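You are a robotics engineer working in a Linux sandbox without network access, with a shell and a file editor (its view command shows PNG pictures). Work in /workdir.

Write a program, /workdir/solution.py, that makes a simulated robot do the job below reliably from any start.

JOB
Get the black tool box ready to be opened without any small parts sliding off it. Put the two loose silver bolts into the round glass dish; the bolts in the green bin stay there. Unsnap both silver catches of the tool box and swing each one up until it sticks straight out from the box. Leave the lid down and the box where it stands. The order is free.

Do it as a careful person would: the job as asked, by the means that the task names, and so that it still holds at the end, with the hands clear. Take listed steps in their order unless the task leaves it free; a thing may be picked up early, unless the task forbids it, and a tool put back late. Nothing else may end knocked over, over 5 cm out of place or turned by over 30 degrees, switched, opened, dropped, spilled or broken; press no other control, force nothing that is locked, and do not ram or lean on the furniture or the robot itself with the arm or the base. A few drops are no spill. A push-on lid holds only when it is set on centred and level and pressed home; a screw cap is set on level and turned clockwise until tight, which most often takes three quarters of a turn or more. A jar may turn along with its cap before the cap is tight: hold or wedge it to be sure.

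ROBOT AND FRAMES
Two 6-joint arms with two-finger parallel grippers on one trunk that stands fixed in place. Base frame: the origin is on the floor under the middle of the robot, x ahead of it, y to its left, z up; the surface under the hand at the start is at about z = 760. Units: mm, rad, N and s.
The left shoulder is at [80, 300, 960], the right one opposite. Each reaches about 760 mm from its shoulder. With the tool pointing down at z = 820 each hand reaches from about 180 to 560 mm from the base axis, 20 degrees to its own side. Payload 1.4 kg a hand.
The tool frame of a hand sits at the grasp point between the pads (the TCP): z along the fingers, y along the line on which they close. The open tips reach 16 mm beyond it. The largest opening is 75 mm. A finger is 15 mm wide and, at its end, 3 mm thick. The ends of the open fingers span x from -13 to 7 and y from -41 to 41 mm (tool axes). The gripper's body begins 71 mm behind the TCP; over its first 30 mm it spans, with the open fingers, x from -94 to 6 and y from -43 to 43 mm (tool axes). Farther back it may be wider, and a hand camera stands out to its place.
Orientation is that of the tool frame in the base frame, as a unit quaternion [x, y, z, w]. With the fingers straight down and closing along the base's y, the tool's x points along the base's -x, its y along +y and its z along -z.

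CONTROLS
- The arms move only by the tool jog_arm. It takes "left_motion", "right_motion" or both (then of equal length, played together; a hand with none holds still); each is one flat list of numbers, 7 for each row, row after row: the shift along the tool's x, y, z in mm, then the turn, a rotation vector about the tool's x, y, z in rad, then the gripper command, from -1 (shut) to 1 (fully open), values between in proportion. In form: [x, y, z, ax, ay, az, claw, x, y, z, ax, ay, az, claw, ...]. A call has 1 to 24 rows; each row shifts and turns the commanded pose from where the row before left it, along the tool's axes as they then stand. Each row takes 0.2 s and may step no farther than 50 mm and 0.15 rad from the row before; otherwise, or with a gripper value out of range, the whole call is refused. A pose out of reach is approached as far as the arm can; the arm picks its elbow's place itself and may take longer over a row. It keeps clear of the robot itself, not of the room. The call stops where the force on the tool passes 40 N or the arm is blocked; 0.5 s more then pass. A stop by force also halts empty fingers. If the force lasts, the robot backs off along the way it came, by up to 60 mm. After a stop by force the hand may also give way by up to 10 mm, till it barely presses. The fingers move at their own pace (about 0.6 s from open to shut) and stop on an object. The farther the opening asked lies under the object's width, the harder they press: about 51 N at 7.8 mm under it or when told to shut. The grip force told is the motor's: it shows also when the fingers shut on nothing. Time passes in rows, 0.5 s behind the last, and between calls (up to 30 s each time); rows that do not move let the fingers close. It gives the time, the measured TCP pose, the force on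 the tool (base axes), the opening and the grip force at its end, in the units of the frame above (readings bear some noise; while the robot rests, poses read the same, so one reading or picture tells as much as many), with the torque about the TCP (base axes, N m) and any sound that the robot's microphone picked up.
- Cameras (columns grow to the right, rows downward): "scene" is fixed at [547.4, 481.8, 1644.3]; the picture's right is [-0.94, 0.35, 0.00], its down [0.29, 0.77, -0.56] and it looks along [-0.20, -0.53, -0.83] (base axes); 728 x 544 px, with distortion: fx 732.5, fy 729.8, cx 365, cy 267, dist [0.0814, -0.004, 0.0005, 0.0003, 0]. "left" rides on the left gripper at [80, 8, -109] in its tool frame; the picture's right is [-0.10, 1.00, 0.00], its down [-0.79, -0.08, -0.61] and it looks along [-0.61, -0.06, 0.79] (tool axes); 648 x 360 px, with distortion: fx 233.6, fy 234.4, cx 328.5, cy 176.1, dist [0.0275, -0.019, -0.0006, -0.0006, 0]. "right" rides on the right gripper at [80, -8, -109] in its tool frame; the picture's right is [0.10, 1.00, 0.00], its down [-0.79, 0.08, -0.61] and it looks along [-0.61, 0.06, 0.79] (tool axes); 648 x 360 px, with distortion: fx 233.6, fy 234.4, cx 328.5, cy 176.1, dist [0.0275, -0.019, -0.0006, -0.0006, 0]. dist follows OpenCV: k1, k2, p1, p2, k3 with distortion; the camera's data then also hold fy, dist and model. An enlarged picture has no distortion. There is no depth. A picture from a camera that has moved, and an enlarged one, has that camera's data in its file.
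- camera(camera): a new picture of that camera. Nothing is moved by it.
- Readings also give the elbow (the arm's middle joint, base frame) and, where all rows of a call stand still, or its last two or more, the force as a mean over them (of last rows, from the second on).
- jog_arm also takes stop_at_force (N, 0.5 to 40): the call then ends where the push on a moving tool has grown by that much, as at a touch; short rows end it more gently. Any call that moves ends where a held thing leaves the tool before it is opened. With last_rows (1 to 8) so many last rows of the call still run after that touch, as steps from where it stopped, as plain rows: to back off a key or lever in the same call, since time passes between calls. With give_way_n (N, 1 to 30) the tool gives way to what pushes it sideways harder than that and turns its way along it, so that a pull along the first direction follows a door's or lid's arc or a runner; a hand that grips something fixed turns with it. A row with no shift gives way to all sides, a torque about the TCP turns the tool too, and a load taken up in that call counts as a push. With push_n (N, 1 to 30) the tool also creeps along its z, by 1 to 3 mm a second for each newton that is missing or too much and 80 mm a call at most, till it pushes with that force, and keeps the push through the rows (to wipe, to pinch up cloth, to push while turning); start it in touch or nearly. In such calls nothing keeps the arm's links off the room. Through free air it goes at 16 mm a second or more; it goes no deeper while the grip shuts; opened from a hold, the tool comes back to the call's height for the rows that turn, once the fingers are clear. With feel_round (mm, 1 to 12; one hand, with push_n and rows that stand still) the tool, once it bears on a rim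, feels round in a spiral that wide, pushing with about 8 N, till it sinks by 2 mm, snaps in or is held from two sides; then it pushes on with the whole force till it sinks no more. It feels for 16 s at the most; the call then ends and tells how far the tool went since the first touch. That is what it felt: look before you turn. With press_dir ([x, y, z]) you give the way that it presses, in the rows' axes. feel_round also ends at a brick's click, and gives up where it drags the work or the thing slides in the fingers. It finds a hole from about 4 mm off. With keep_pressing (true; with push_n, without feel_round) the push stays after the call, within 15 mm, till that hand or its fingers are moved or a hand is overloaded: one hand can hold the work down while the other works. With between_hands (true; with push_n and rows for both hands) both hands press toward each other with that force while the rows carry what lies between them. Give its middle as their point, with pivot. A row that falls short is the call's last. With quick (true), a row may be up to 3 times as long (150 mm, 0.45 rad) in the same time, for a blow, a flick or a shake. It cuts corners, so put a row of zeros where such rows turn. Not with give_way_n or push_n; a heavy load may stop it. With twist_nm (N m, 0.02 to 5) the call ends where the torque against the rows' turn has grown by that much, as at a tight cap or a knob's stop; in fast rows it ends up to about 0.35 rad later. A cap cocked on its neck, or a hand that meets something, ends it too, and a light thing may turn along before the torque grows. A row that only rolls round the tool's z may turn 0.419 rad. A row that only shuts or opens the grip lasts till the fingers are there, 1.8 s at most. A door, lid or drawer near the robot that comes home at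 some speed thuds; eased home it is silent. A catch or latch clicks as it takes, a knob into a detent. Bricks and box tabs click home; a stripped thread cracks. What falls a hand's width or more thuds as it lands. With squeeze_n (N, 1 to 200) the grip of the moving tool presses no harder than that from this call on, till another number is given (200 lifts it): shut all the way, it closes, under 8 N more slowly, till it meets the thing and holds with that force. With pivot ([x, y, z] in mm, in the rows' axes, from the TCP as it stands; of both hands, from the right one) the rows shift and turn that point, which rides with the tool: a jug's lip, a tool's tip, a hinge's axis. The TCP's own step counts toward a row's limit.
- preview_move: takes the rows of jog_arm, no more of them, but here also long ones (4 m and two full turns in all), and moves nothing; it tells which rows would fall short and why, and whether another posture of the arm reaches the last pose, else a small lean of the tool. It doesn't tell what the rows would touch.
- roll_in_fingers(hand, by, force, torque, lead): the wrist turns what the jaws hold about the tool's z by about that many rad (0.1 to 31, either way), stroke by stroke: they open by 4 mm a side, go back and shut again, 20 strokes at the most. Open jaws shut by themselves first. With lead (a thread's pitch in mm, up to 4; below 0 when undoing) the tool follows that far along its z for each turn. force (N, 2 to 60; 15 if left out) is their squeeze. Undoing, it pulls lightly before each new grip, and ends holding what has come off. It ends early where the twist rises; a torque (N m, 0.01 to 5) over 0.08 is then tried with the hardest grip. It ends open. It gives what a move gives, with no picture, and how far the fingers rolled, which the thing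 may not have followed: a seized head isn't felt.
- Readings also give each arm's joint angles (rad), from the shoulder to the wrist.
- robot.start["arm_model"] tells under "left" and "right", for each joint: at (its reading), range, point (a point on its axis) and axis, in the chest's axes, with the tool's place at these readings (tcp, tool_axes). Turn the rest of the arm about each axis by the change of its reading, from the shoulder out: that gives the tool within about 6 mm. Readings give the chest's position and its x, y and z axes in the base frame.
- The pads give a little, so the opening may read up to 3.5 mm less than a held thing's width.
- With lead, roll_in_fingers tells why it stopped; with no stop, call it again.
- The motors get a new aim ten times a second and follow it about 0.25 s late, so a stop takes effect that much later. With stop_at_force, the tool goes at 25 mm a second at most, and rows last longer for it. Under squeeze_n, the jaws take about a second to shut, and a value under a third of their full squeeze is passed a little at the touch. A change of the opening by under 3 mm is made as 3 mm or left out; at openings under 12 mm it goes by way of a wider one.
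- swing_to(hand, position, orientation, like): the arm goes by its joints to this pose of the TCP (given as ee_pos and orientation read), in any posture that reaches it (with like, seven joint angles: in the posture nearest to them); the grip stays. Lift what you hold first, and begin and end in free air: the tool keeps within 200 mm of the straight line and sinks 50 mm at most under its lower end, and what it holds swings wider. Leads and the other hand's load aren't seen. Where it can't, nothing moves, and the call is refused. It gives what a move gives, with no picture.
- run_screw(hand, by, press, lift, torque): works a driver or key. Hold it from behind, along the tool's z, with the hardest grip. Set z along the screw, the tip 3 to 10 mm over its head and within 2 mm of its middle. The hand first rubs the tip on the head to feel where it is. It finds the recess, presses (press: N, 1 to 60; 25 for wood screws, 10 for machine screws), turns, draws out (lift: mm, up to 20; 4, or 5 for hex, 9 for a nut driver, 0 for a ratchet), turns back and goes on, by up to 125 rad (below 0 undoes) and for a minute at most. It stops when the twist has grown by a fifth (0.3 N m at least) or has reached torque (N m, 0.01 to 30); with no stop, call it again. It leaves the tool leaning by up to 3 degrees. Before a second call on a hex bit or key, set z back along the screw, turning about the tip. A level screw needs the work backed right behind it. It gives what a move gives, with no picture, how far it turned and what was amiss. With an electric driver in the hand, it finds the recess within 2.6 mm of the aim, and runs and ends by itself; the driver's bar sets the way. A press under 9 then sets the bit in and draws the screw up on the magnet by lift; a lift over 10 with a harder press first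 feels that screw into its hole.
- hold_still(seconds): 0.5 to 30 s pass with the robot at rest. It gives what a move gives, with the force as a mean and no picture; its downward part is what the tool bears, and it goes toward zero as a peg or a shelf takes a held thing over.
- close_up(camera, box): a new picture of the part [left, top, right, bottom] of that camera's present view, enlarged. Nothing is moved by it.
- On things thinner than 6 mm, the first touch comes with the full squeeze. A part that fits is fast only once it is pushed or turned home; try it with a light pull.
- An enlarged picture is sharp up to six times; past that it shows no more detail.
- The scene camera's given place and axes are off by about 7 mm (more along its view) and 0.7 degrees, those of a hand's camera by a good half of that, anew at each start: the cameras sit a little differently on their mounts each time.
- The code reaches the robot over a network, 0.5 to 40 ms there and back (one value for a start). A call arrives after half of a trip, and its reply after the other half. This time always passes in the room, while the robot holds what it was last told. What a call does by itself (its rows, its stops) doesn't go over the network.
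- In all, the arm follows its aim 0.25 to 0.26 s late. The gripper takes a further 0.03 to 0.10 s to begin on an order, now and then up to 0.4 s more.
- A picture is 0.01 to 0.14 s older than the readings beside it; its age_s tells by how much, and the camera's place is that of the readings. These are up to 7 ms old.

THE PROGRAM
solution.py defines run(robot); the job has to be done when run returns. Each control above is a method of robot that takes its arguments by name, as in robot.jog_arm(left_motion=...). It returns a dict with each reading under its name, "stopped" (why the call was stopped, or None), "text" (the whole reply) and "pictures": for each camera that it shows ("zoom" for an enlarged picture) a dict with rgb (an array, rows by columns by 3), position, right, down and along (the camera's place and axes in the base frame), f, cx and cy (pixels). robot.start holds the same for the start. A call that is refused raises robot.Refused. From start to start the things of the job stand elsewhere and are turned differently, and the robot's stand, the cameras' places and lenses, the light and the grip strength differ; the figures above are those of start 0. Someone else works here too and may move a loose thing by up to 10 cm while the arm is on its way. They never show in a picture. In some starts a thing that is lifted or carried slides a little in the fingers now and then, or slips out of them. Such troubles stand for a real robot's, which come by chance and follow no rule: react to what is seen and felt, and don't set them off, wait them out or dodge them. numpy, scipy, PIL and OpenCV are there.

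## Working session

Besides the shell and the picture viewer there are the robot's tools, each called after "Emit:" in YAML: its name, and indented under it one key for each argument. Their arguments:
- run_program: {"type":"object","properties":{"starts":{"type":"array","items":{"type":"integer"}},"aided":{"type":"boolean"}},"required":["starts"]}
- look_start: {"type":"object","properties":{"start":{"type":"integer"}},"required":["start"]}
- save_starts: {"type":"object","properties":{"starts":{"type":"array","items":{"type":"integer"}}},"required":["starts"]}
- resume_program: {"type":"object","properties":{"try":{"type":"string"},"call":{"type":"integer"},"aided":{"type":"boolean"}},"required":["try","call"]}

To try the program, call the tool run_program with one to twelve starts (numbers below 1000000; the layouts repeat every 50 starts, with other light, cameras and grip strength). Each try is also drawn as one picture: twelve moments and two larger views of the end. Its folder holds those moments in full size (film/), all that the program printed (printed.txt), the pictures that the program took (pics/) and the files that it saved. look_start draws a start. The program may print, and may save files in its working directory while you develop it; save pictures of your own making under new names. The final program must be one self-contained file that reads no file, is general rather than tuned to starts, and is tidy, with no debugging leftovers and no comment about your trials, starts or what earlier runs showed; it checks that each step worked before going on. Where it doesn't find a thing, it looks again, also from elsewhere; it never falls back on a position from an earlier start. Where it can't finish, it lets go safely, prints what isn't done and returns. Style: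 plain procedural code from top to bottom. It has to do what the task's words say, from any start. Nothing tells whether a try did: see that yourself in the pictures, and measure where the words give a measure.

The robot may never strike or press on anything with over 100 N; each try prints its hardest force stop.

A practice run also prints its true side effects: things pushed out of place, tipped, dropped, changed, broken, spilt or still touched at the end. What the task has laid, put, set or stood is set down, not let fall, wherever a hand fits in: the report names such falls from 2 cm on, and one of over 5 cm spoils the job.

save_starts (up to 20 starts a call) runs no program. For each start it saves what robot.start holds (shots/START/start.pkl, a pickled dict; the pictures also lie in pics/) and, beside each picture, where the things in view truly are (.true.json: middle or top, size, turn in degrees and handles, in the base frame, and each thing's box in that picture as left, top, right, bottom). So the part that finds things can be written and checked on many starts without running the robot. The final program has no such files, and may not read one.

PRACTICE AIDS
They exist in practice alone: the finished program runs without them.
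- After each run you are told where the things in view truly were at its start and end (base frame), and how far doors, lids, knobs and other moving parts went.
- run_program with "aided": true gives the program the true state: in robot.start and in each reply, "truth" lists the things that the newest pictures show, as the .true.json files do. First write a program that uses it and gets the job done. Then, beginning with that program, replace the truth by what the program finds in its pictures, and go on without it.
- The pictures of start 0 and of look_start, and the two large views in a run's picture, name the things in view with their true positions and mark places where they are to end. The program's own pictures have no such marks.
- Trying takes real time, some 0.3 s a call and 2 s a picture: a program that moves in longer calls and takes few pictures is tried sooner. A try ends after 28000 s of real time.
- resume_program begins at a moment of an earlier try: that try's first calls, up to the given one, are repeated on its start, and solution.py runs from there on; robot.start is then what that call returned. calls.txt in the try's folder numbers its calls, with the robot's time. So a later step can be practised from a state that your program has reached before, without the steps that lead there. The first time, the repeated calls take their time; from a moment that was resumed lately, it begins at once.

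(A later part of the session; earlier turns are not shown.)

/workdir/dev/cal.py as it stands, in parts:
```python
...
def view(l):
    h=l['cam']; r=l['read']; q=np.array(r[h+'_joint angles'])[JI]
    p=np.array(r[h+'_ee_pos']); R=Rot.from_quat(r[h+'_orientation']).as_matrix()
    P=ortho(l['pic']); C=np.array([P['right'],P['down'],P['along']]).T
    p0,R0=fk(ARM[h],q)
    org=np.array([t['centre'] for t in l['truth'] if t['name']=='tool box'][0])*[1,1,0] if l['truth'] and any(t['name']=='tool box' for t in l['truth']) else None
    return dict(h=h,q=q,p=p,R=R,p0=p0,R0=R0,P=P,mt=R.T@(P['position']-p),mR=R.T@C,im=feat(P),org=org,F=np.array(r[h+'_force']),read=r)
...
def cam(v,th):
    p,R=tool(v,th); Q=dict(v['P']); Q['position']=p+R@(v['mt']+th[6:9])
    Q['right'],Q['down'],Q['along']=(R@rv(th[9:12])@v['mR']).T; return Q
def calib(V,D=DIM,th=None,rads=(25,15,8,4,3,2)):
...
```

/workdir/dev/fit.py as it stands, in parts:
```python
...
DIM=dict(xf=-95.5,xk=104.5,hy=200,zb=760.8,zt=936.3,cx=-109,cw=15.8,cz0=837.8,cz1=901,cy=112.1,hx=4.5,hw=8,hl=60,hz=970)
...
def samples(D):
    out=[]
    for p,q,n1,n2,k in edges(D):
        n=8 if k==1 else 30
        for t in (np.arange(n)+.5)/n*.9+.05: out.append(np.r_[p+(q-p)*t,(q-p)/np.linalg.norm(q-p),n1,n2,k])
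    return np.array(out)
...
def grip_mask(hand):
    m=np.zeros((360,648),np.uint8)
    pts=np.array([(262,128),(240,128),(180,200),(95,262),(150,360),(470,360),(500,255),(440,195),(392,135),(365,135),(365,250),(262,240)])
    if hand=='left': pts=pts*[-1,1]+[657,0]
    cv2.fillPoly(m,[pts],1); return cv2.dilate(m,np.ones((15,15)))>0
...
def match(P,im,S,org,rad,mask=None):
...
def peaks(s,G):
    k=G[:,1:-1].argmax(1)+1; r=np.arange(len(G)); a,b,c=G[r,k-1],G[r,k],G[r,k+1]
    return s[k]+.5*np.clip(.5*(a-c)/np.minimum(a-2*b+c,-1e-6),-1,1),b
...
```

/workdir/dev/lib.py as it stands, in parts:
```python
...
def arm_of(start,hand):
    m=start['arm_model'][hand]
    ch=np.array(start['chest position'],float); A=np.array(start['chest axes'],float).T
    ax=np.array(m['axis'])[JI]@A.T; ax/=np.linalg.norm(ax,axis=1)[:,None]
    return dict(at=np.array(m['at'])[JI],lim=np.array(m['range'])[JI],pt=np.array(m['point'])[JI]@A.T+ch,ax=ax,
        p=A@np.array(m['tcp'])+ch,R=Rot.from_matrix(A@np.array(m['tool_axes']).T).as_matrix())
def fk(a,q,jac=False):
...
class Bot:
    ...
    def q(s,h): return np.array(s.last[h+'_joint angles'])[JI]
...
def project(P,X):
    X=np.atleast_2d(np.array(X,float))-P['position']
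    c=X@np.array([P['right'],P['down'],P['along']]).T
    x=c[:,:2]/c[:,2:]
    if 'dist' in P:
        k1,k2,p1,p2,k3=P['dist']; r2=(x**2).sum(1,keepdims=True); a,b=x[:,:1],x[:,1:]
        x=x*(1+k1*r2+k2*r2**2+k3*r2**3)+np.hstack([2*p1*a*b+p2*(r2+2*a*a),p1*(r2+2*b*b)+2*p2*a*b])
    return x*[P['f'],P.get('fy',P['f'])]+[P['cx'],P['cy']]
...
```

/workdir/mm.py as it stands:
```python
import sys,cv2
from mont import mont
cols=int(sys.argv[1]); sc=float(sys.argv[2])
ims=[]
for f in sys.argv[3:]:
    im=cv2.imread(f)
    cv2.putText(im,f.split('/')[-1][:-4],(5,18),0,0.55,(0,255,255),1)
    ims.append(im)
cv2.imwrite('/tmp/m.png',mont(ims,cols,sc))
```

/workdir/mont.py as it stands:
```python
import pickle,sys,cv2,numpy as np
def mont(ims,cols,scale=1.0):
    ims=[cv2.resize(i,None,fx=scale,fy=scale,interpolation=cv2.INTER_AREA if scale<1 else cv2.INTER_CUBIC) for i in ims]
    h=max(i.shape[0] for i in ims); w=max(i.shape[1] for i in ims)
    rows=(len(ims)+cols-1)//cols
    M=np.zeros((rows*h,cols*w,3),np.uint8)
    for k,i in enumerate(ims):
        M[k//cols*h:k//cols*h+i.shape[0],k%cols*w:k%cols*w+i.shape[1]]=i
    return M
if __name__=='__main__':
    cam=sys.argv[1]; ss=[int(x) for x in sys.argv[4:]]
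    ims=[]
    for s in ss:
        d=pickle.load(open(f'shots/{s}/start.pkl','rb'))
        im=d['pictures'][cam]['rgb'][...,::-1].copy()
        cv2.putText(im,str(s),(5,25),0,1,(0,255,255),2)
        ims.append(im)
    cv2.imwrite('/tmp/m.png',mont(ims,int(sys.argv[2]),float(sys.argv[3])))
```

```bash
cd /workdir; ls runs/008_start1/pics | head -80 | tr '\n' ' '; python - <<'EOF'
import pickle,numpy as np
np.set_printoptions(precision=1,suppress=True,linewidth=200)
for s in range(0,40,3):
    d=pickle.load(open(f'shots/{s}/start.pkl','rb'))
    print(s,d['left_ee_pos'],d['right_ee_pos'],d['chest position'],d['chest axes'][0],np.array(d['pictures']['scene']['position']),d['pictures']['scene']['f'],d['pictures']['right']['f'],d['pictures']['right']['rgb'].shape,d['pictures']['scene']['rgb'].shape)
L=pickle.load(open('runs/008_start1/log.pkl','rb'))
for l in L: print(l['cam'],l['box'],l['tag'],l['pic']['rgb'].shape,np.array(l['pic']['position']),np.array(l['pic']['along'])*100)
EOF
```

```text
000_left.json 000_left.png 000_right.json 000_right.png 000_scene.json 000_scene.png 001_scene.json 001_scene.png 002_zoom.json 002_zoom.png 008_right.json 008_right.png 010_right.json 010_right.png 012_right.json 012_right.png 015_right.json 015_right.png 017_right.json 017_right.png 020_right.json 020_right.png 022_right.json 022_right.png 024_right.json 024_right.png 027_right.json 027_right.png 029_right.json 029_right.png 031_right.json 031_right.png 034_right.json 034_right.png 036_right.json 036_right.png 039_right.json 039_right.png 043_right.json 043_right.png 046_right.json 046_right.png 048_right.json 048_right.png 050_right.json 050_right.png 053_right.json 053_right.png 055_right.json 055_right.png 058_right.json 058_right.png 060_right.json 060_right.png 071_left.json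 071_left.png 073_left.json 073_left.png 075_left.json 075_left.png 078_left.json 078_left.png 080_left.json 080_left.png 085_left.json 085_left.png 088_left.json 088_left.png 090_left.json 090_left.png 0 [306.2, 299.5, 884.5] [393.8, -300.1, 884.6] [0.1, 0.0, 960.1] [1.0, 0.0, 0.0] [ 547.4  481.8 1644.3] 732.5 233.6 (360, 648, 3) (544, 728, 3)
3 [398.3, 297.5, 885.8] [398.0, -299.6, 884.3] [-0.2, -0.0, 960.1] [1.0, 0.0, 0.0] [ 569.6 -753.1 1654.8] 526.3 233.6 (360, 648, 3) (544, 728, 3)
6 [393.0, 301.0, 890.9] [396.8, -298.1, 884.6] [-0.0, 0.0, 959.9] [1.0, 0.0, 0.0] [ 571.4  775.2 1903.4] 732.5 233.6 (360, 648, 3) (544, 728, 3)
9 [394.1, 304.0, 887.8] [397.9, -302.8, 884.6] [0.1, -0.0, 960.1] [1.0, 0.0, 0.0] [ 414.8  704.2 1973.1] 732.5 233.6 (360, 648, 3) (544, 728, 3)
12 [397.2, 298.5, 885.8] [398.1, -299.1, 884.7] [0.2, -0.1, 960.0] [1.0, 0.0, 0.0] [  663.3 -1150.5  2065.5] 732.5 233.6 (360, 648, 3) (544, 728, 3)
15 [307.0, 300.9, 885.3] [398.2, -299.4, 884.6] [-0.2, 0.1, 959.8] [1.0, 0.0, 0.0] [ 483.7 -754.1 1971.3] 732.5 233.6 (360, 648, 3) (544, 728, 3)
18 [305.6, 301.2, 885.3] [396.9, -299.5, 884.5] [0.0, 0.0, 959.9] [1.0, 0.0, 0.0] [ 577.3  545.2 1617.6] 732.5 233.6 (360, 648, 3) (544, 728, 3)
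21 [398.3, 297.8, 885.2] [397.0, -299.8, 884.2] [0.1, -0.2, 959.8] [1.0, 0.0, 0.0] [ 140.9 -481.3 1709.6] 732.5 233.6 (360, 648, 3) (544, 728, 3)
24 [306.0, 300.8, 885.1] [397.7, -300.9, 884.6] [-0.1, 0.1, 960.0] [1.0, 0.0, 0.0] [ 187.4 -504.2 1640.9] 593.1 233.6 (360, 648, 3) (544, 728, 3)
27 [306.1, 302.2, 885.2] [397.4, -303.6, 884.6] [0.2, -0.0, 959.9] [1.0, 0.0, 0.0] [ 261.7 -559.1 1725.9] 658.2 233.6 (360, 648, 3) (544, 728, 3)
30 [393.7, 299.6, 888.7] [398.1, -302.8, 884.6] [-0.1, 0.2, 960.0] [1.0, 0.0, 0.0] [  620.2 -1477.1  1828.7] 732.5 233.6 (360, 648, 3) (544, 728, 3)
33 [397.8, 303.1, 885.5] [397.8, -302.9, 884.6] [-0.0, 0.0, 959.9] [1.0, 0.0, 0.0] [ 612.6  743.8 1946.8] 732.5 233.6 (360, 648, 3) (544, 728, 3)
36 [397.5, 298.9, 884.9] [394.8, -299.0, 884.3] [-0.1, -0.1, 960.0] [1.0, 0.0, 0.0] [ 536.7 -659.1 1560.7] 544.2 233.6 (360, 648, 3) (544, 728, 3)
39 [308.0, 299.9, 884.8] [394.1, -299.9, 884.3] [-0.1, -0.1, 959.9] [1.0, 0.0, 0.0] [ 373.1 -543.3 1651.4] 567.2 233.6 (360, 648, 3) (544, 728, 3)
scene None  (544, 728, 3) [ 191.2 -576.7 1582.3] [ 27.6  62.7 -72.9]
scene [np.float64(265.5212619791597), np.float64(76.82593843039581), np.float64(605.5212619791597), np.float64(330.8918724963299)]  (543, 728, 3) [ 191.2 -576.7 1582.3] [ 27.6  62.7 -72.9]
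right None  (360, 648, 3) [ 244.8 -241.4  915.7] [93.4 35.7 -1.2]
right None  (360, 648, 3) [ 283.3 -237.3  990.1] [70.2 71.2 -1.9]
right None  (360, 648, 3) [ 285.  -230.5  925.6] [44.4 89.1 -9.7]
right None  (360, 648, 3) [ 350.2 -286.  1146.6] [ 49.5  72.1 -48.6]
right None  (360, 648, 3) [180.2   8.9 977.3] [ 98.2 -19.    0.5]
right None  (360, 648, 3) [ 229.2  -55.1 1111.3] [ 95.2  17.4 -25.1]
right None  (360, 648, 3) [ 211.8 -322.7  892.2] [72.3 68.9 -5. ]
right None  (360, 648, 3) [ 317.3 -264.4  989.2] [63.6 76.7  8.1]
right None  (360, 648, 3) [286.3 -94.8 993.6] [96.6 25.6  3.1]
right None  (360, 648, 3) [ 192.3 -256.9  995.6] [ 83.   35.1 -43.4]
right None  (360, 648, 3) [ 335.1 -186.1 1042.6] [ 54.9  65.9 -51.4]
right None  (360, 648, 3) [ 228.2  -44.1 1128.4] [ 84.9  -7.2 -52.4]
right None  (360, 648, 3) [ 269.2 -247.5  949.1] [ 29.5  76.5 -57.2]
right None  (360, 648, 3) [ 211.7 -191.6 1038.7] [ 82.   52.3 -23.5]
right None  (360, 648, 3) [ 492.3 -217.7 1072.9] [71.5 69.8  2.6]
right None  (360, 648, 3) [ 463.5 -122.6 1087. ] [ 76.3  62.2 -17.8]
right None  (360, 648, 3) [ 394.5 -150.4 1119.5] [ 91.7  29.6 -26.7]
right None  (360, 648, 3) [ 470.9 -201.5 1085.2] [67.5 73.8 -0.2]
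right None  (360, 648, 3) [ 462.5  -60.6 1082.3] [ 95.1  28.4 -12.4]
right None  (360, 648, 3) [ 525.8 -227.2 1126.6] [ 19.8  93.1 -30.8]
right None  (360, 648, 3) [ 430.1  -41.7 1090.7] [99.2 12.6 -1.3]
right None  (360, 648, 3) [ 490.5 -157.4 1055.5] [75.9 65.1 -0. ]
left None  (360, 648, 3) [292.8 179.4 996.6] [ 99.3   2.4 -11.7]
left None  (360, 648, 3) [236.9 320.  985.8] [ 89.2 -45.1  -1.4]
left None  (360, 648, 3) [235.5 354.  888.6] [ 77.3 -62.2 -12.6]
left None  (360, 648, 3) [203.3 444.6 915.7] [ 69.9 -68.  -22.4]
left None  (360, 648, 3) [240.3  79.1 983.8] [ 74.6  54.8 -37.8]
left None  (360, 648, 3) [ 376.5  211.6 1064.1] [ 96.7 -22.7  11.8]
left None  (360, 648, 3) [ 606.9  336.  1086.6] [ 28.7 -94.2 -17.6]
left None  (360, 648, 3) [ 492.2  244.  1067.4] [ 90.9 -41.5  -4. ]
```

```bash
cd /workdir; python mm.py 3 1.0 runs/008_start1/pics/{015,020,029,031,034,036,046,048,053}_right.png; cp /tmp/m.png /tmp/m1.png; python mm.py 2 1.3 runs/008_start{1,3,6,22}/pics/002_zoom.png
```

```text
(no output)
```

View /tmp/m1.png

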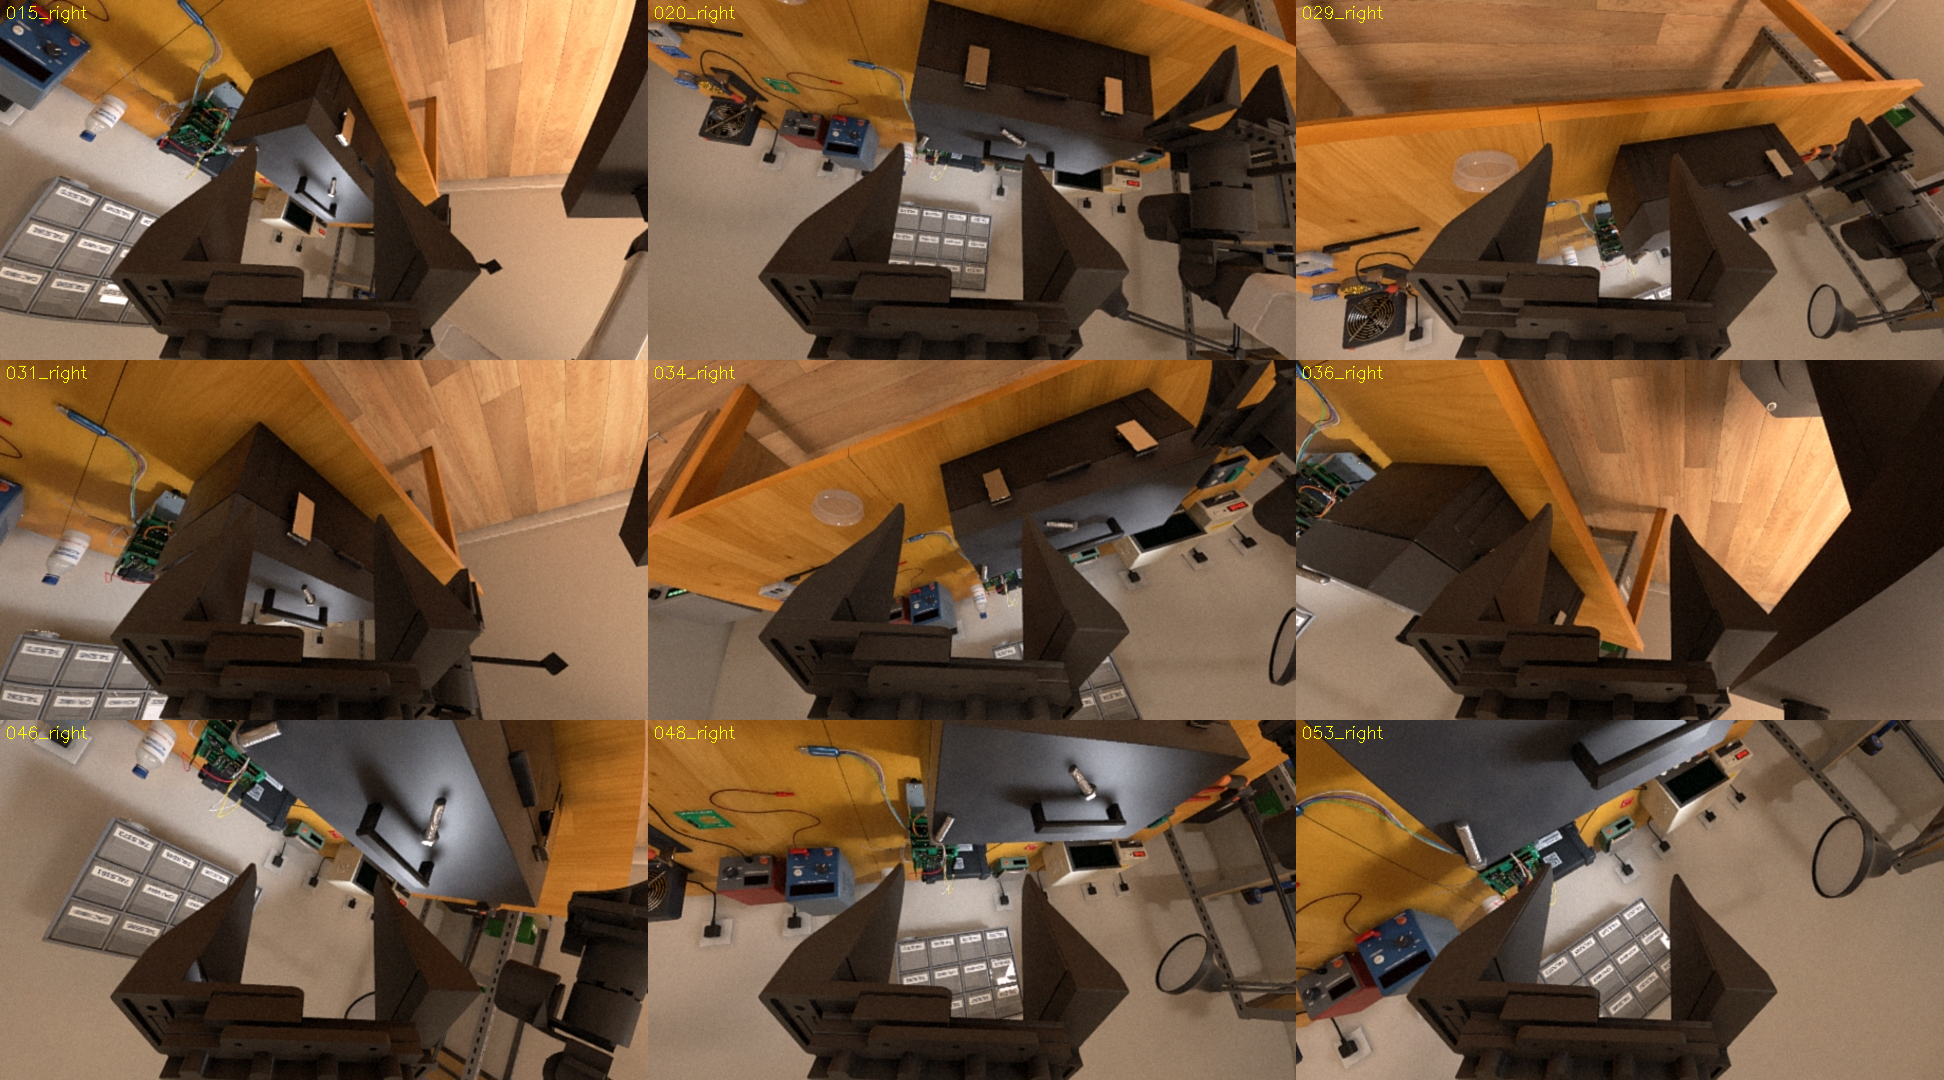

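View /tmp/m.png

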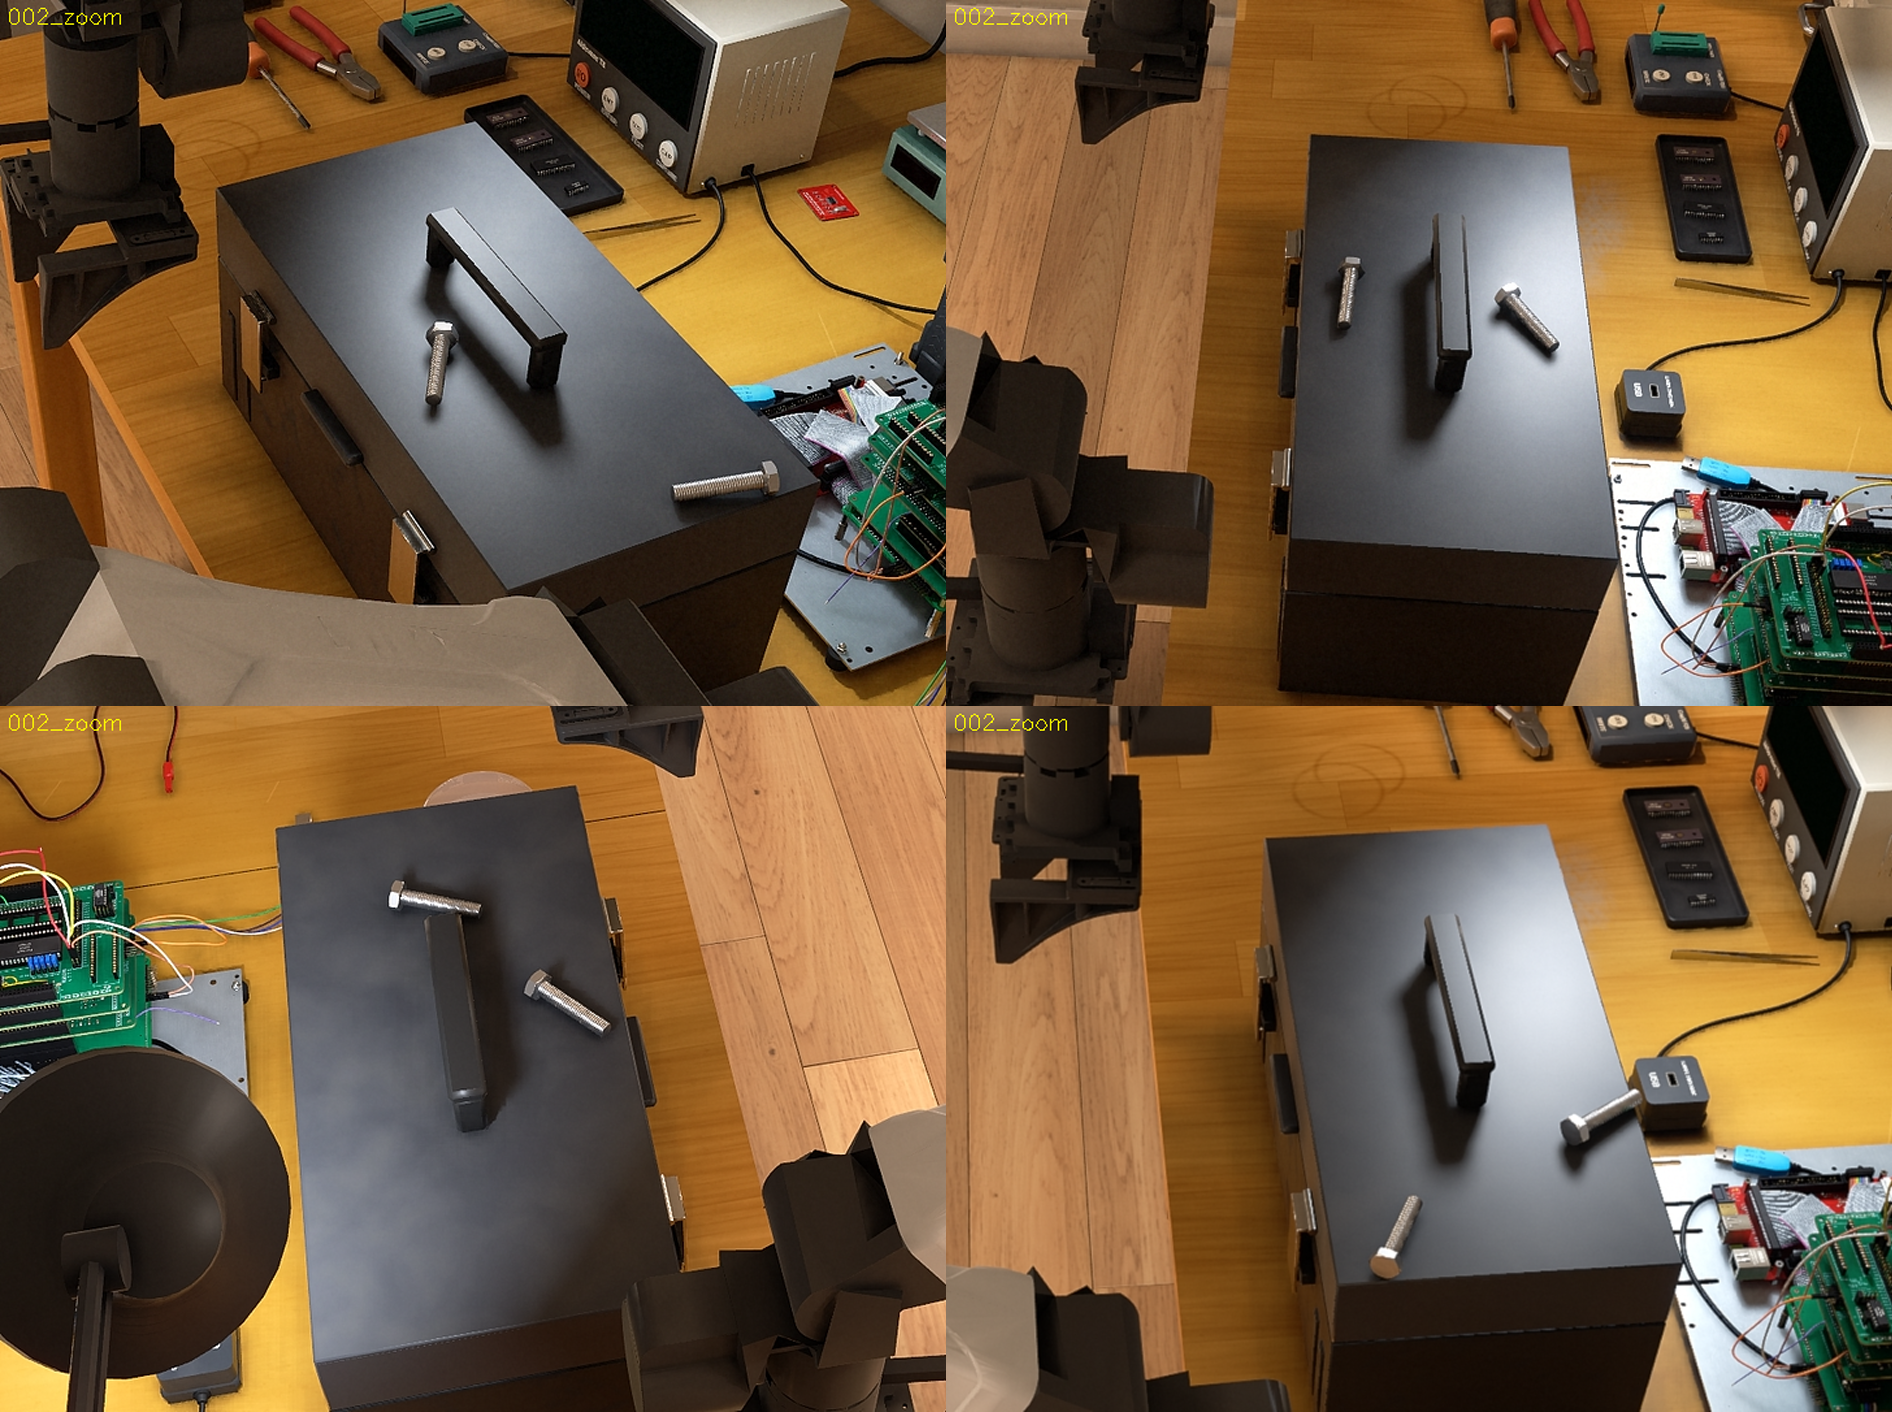

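```bash
cd /workdir; python - <<'EOF'
import pickle
d=pickle.load(open('shots/0/start.pkl','rb'))
print({k:v for k,v in d['pictures']['right'].items() if k!='rgb'})
print(d['right_orientation'],d['right_joint angles'],d['right_ee_pos'], list(d.keys()))
EOF
cat > dev/kin.py <<'EOF'
import cv2
import numpy as np
from scipy.optimize import least_squares, minimize
from scipy.spatial.transform import Rotation

HANDS = ("right", "left")
JOINTS = [0, 1, 3, 4, 5, 6]              # the readings hold a dummy third joint

# Links of an arm in mm, with the arm pointing straight up.
SHOULDER = np.array([20.0, 0.0, 0.0])
UPPER_ARM = np.array([0.0, 0.0, 264.0])
FOREARM = np.array([-60.0, 0.0, 245.0])
WRIST = np.array([0.0, 0.0, 74.0])
HAND = np.array([44.0, 0.0, 166.3])


def turn(axis, angle):
    """Rotation matrices about x, y or z (0, 1, 2) for an angle or an array of angles."""
    angle = np.asarray(angle, float)
    i, j = (axis + 1) % 3, (axis + 2) % 3
    m = np.zeros(angle.shape + (3, 3))
    m[..., axis, axis] = 1
    m[..., i, i] = m[..., j, j] = np.cos(angle)
    m[..., j, i] = np.sin(angle)
    m[..., i, j] = -np.sin(angle)
    return m


def from_rotvec(v):
    return Rotation.from_rotvec(v).as_matrix()


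def to_rotvec(m):
    return Rotation.from_matrix(m).as_rotvec()


def unit(v):
    return v / np.maximum(np.linalg.norm(v, axis=-1, keepdims=True), 1e-9)


def facing(heading, tilt, roll=0.0):
    """Tool axes from degrees: fingers tilted from straight down toward a heading, then rolled."""
    return turn(2, np.radians(heading)) @ turn(1, np.radians(180.0 - tilt)) @ turn(2, np.radians(roll))


def forward(arm, q):
    """TCP and tool axes in the base frame for joint angles (last axis)."""
    pitch = np.cumsum(q[..., 1:4], axis=-1)
    swing, wrist = turn(2, q[..., 0]), turn(1, pitch[..., 2])
    reach = SHOULDER + turn(1, pitch[..., 0]) @ UPPER_ARM + turn(1, pitch[..., 1]) @ FOREARM + wrist @ WRIST
    axes = swing @ wrist @ turn(0, q[..., 4] - np.pi / 2) @ turn(2, q[..., 5])
    return arm["root"] + (swing @ reach[..., None])[..., 0] + axes @ HAND, axes


def inverse(arm, pos, axes):
    """Joint angles with the elbow up, and how many mm the arm could stretch farther."""
    centre = pos - axes @ HAND - arm["root"]
    swing = np.arctan2(centre[..., 1], centre[..., 0])
    m = turn(2, -swing) @ axes
    pitch = np.arctan2(m[..., 0, 2], m[..., 2, 2])
    pitch = np.where(pitch < -np.pi / 2, pitch + 2 * np.pi, pitch)
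    out = np.hypot(centre[..., 0], centre[..., 1]) - SHOULDER[0] - WRIST[2] * np.sin(pitch)
    up = centre[..., 2] - WRIST[2] * np.cos(pitch)
    a, b, span = np.linalg.norm(UPPER_ARM), np.linalg.norm(FOREARM), np.hypot(out, up)
    bend = np.arccos(np.clip((span ** 2 - a * a - b * b) / (2 * a * b), -1, 1))
    shoulder = np.arctan2(out, up) - np.arctan2(b * np.sin(bend), a + b * np.cos(bend))
    elbow = bend - np.arctan2(FOREARM[0], FOREARM[2])
    yaw = np.pi / 2 - np.arcsin(np.clip(m[..., 1, 2], -1, 1))
    roll = np.arctan2(m[..., 1, 0], m[..., 1, 1])
    return np.stack([swing, shoulder, elbow, pitch - shoulder - elbow, yaw, roll], axis=-1), a + b - span

EOF
cat > /tmp/t.py <<'EOF'
import sys,pickle; sys.path.insert(0,'/workdir/dev')
from kin import *
np.set_printoptions(precision=3,suppress=True,linewidth=200)
E=[]
for s in (1,3,6,22):
  for l in pickle.load(open(f'/workdir/runs/008_start{s}/log.pkl','rb')):
    h=l['cam']
    if h=='scene': continue
    arm=dict(root=np.array([60,-300 if h=='right' else 300,960.]))
    r=l['read']; q=np.array(r[h+'_joint angles'])[JOINTS]; p=np.array(r[h+'_ee_pos']); R=Rotation.from_quat(r[h+'_orientation']).as_matrix()
    p1,R1=forward(arm,q); q1,_=inverse(arm,p,R)
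    E.append(np.r_[R.T@(p1-p),np.degrees(to_rotvec(R.T@R1)),np.degrees(q1-q)])
E=np.array(E); print(E.mean(0)); print(E.std(0))
EOF
python /tmp/t.py
```

```text
{'position': array([ 315.2, -307.8,  994.9]), 'right': array([-0.1059,  0.9944, -0.0056]), 'down': array([0.7948, 0.088 , 0.6005]), 'along': array([ 0.5975,  0.0591, -0.7996]), 'f': 233.6, 'cx': 328.5, 'cy': 176.1, 'fy': 234.4, 'dist': array([ 0.0275, -0.019 , -0.0006, -0.0006,  0.    ]), 'model': 'radial', 'age_s': 0.11}
[-0.004, 1.0, -0.004, -0.006] [0.005, 0.468, 0.0, 1.63, 1.058, 1.58, -0.003] [393.8, -300.1, 884.6] ['stopped', 'text', 't', 'left_ee_pos', 'left_orientation', 'left_force', 'left_wrist_torque', 'left_opening', 'left_grasp_force', 'left_joint angles', 'left_elbow', 'right_ee_pos', 'right_orientation', 'right_force', 'right_wrist_torque', 'right_opening', 'right_grasp_force', 'right_joint angles', 'right_elbow', 'chest position', 'chest axes', 'pictures', 'arm_model']
[ 4.411 36.479 -9.669 -8.369 -0.012 -8.286 -5.746  0.008 -0.006  0.007  3.605  4.889]
[ 61.672 101.723  36.804  18.793   0.077  36.23   21.22    0.081   0.147   0.116  19.221  41.194]
```

```bash
cd /workdir; cat >> /tmp/t.py <<'EOF'
print(E[:30])
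import lib
a=lib.arm_of(pickle.load(open('/workdir/shots/0/start.pkl','rb')),'right')
print(lib.fk(a,np.array([0,0,0,0,np.pi/2+.3,0.]))[1], lib.fk(a,np.array([0,0,0,0,np.pi/2,0.3]))[1])
EOF
python /tmp/t.py
```

```text
[ 4.411 36.479 -9.669 -8.369 -0.012 -8.286 -5.746  0.008 -0.006  0.007  3.605  4.889]
[ 61.672 101.723  36.804  18.793   0.077  36.23   21.22    0.081   0.147   0.116  19.221  41.194]
[[  -0.307   -0.124   -0.039    0.065   -0.096   -0.061   -0.011    0.046   -0.023    0.067   -0.093    0.016]
 [   0.579   -0.46     0.123   -0.019    0.102    0.029    0.1     -0.082   -0.      -0.058    0.072    0.086]
 [  -0.229    0.14    -0.093    0.019   -0.016    0.007   -0.065    0.035   -0.008   -0.002   -0.059   -0.046]
 [  -0.294   -0.199   -0.36     0.064   -0.059   -0.078   -0.012    0.019    0.064    0.005   -0.016    0.057]
 [  -0.617    0.073    0.274   -0.06    -0.046    0.058    0.101    0.064   -0.055    0.174    0.032    0.13 ]
 [  -0.05     0.18    -0.211   -0.066    0.078   -0.084    0.003   -0.071    0.162   -0.123    0.099    0.071]
 [   0.166   -0.533    0.043    0.023    0.008    0.014    0.171   -0.081    0.03     0.031    0.109    0.096]
 [  -0.119    0.257    0.067   -0.173    0.101   -0.067   -0.01    -0.095    0.18    -0.256    0.109    0.126]
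 [  -0.127    0.431   -0.295   -0.081    0.029   -0.057   -0.026    0.03     0.06    -0.08     0.064    0.043]
 [   0.13     0.484    0.373   -0.057    0.031   -0.056   -0.117   -0.039   -0.03     0.076    0.011   -0.047]
 [  -0.636   -0.026   -0.277   -0.004   -0.136   -0.105   -0.014    0.022    0.056    0.051    0.04     0.084]
 [  -0.126   -0.366    0.411    0.088    0.078    0.103    0.079   -0.049   -0.016   -0.042    0.044   -0.047]
 [  -0.076   -0.079    0.065    0.054   -0.088   -0.012    0.012    0.051   -0.08     0.131    0.022    0.027]
 [   0.196    0.      -0.325   -0.023    0.024   -0.016   -0.017    0.057    0.001   -0.093    0.011   -0.011]
 [   0.452   -0.168    0.104   -0.094    0.063    0.041    0.042   -0.061    0.03    -0.08     0.112    0.043]
 [   0.259    0.609    0.359    0.023    0.148   -0.087   -0.079   -0.154    0.182   -0.17    -0.131    0.008]
 [   0.325    0.526   -0.15    -0.078    0.056   -0.131   -0.056    0.018   -0.007   -0.046    0.055    0.088]
 [  -0.475   -0.256   -0.715    0.022    0.033   -0.05     0.065   -0.445    1.024   -0.666    0.018    0.144]
 [  -0.062    0.276   -0.444   -0.02    -0.024   -0.035   -0.008    0.089   -0.065    0.009   -0.004    0.021]
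 [   0.544    0.338    0.458   -0.056    0.026    0.058    0.022    0.089   -0.311    0.15     0.015   -0.016]
 [  -0.043    0.118    0.145    0.046   -0.026   -0.039   -0.028   -0.077    0.121   -0.046   -0.075    0.022]
 [   0.326    0.072    0.278   -0.057   -0.034   -0.041    0.007    0.074   -0.245    0.196    0.067    0.039]
 [ -96.337  210.464  -50.699  -25.61     0.087   48.568  -26.423   -0.07     0.005   -0.019    5.028  -67.023]
 [  39.45    68.683  -10.193  -15.059   -0.055  -59.496  -25.228    0.06    -0.026    0.014   -6.35    45.426]
 [  44.536   33.845   -7.708  -17.767    0.022 -104.714  -29.493    0.023    0.013   -0.076   -9.258   89.174]
 [ -58.216  -79.63    41.029  -48.259   -0.204  -67.85    55.725    0.045   -0.002    0.06    70.678  128.913]
 [-225.837  186.127   45.612   20.177    0.024  100.041  -66.265   -0.025    0.031    0.     -48.988 -162.209]
 [  -9.75   231.424  -58.501  -28.448    0.075    4.896  -25.844   -0.024   -0.03    -0.038    6.373  -18.632]
 [ 148.915   31.361  -98.964  -88.721    0.113 -132.812   -8.613    0.03    -0.158    0.051   59.976  148.854]
 [  -0.394  201.297 -104.302  -54.618   -0.172   -0.021   -8.822    0.156   -0.229    0.234   48.261   -6.768]]
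[[ 1.   -0.    0.  ]
 [ 0.    0.96 -0.3 ]
 [-0.    0.3   0.96]] [[ 0.96 -0.3   0.  ]
 [ 0.3   0.96 -0.  ]
 [-0.    0.    1.  ]]
```

```bash
cd /workdir; python - <<'EOF'
import pickle
d=pickle.load(open('shots/0/start.pkl','rb'))
print(d['arm_model']['left'])
EOF
```

```text
{'at': [0.00716, 0.1391, 0.0, 2.06472, 0.9355, 1.57778, -0.00279], 'range': [[-2.58309, 3.01942], [-1.53589, 2.05949], [0.0, 0.0], [0.03491, 3.05433], [-1.53589, 1.53589], [0.03491, 3.10669], [-2.05949, 2.05949]], 'point': [[60.0, 300.0, -40.9], [80.0, 299.8, 0.0], [80.0, 299.8, 0.0], [116.6, 299.6, 261.4], [349.6, 297.9, 164.9], [389.3, 297.6, 91.0], [349.9, 298.1, 55.6]], 'axis': [[0.0, 0.0, -1.0], [0.0072, 1.0, 0.0], [0.0, 0.0, 0.0], [0.0072, 1.0, 0.0], [0.0072, 1.0, 0.0], [1.0, -0.0072, 0.0023], [-0.0023, -0.007, 1.0]], 'slides': [False, False, False, False, False, False, False], 'tcp': [306.2, 299.5, -75.5], 'tool_axes': [[-0.9999, 0.01, -0.0023], [0.01, 0.9999, 0.007], [0.0023, 0.007, -1.0]]}
```

```bash
cd /workdir; cat > /tmp/flex.py <<'EOF'
import sys; sys.path.insert(0,'/workdir/dev')
from cal import *
out=[]
for s in (1,3,6,22):
    L=pickle.load(open(f'/workdir/runs/008_start{s}/log.pkl','rb'))
    V=[view(l) for l in L if l['cam']=='right']
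    org=[v['org'] for v in V if v['org'] is not None][0]
    for v in V: v['org']=org
    th,m=calib(V)
    print(s,np.degrees(th[:6]),th[6:9],np.degrees(th[9:]),m,flush=True)
    S=samples(DIM)
    for v in V:
        i,u,n,sx,G=match(cam(v,th),v['im'],S,org,3,grip_mask('right'))
        d,g=peaks(sx,G); ok=g>8
        out.append(dict(s=s,v={k:v[k] for k in v if k!='im'},th=th,i=i[ok],t=(u+d[:,None]*n)[ok],n=n[ok],w=np.minimum(g[ok]/30,1)))
pickle.dump(out,open('/tmp/flex.pkl','wb'))
EOF
time python /tmp/flex.py
```

```text
1 [-0.33  0.34 -0.8   0.23 -0.94  3.52] [ 2.29  8.56 -5.6 ] [ 0.   -0.1  -0.01] 0.518002055146171
3 [-0.49  0.96 -1.44  2.23 -0.39 -0.7 ] [ 5.59  2.93 -7.29] [ 0.22 -0.43 -0.13] 0.4754772339611597
6 [-0.16 -0.3   0.69 -1.53 -1.23  6.88] [-11.64 -11.83  -1.33] [ 0.53 -0.27 -8.4 ] 0.5765361912018907
22 [ 0.69  0.05 -0.43 -0.82  1.47  0.99] [-2.26 -0.59  4.17] [-0.3  -0.69  0.23] 0.632950522173233
real	0m10.124s
user	0m18.263s
sys	0m0.160s
```

```bash
cd /workdir; cat > /tmp/fing.py <<'EOF'
import sys,pickle; sys.path.insert(0,'/workdir/dev')
from lib import *
ims=[]
for s in (0,1,2,3):
  d=pickle.load(open(f'/workdir/shots/{s}/start.pkl','rb'))
  for h in('right','left'):
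    P=d['pictures'][h]; p=np.array(d[h+'_ee_pos']); R=Rot.from_quat(d[h+'_orientation']).as_matrix()
    x0,y0,k=200,105,4
    im=cv2.resize(P['rgb'][y0:y0+110,x0:x0+240,::-1],None,fx=k,fy=k,interpolation=cv2.INTER_CUBIC); im=(np.sqrt(im/255.)*255).astype(np.uint8)
    X=np.array([[7,y,16] for y in(-40.5,-37.5,37.5,40.5)]+[[-7,y,16] for y in(-37.5,37.5)]+[[7,y,-9] for y in(-37.5,37.5)])
    for u in project(P,p+X@R.T): cv2.circle(im,(int((u[0]-x0+.5)*k),int((u[1]-y0+.5)*k)),3,(0,255,0),-1)
    ims.append(im)
sys.path.insert(0,'/workdir'); from mont import mont
cv2.imwrite('/tmp/m.png',mont(ims,2,0.8))
EOF
python /tmp/fing.py
```

```text
(no output)
```

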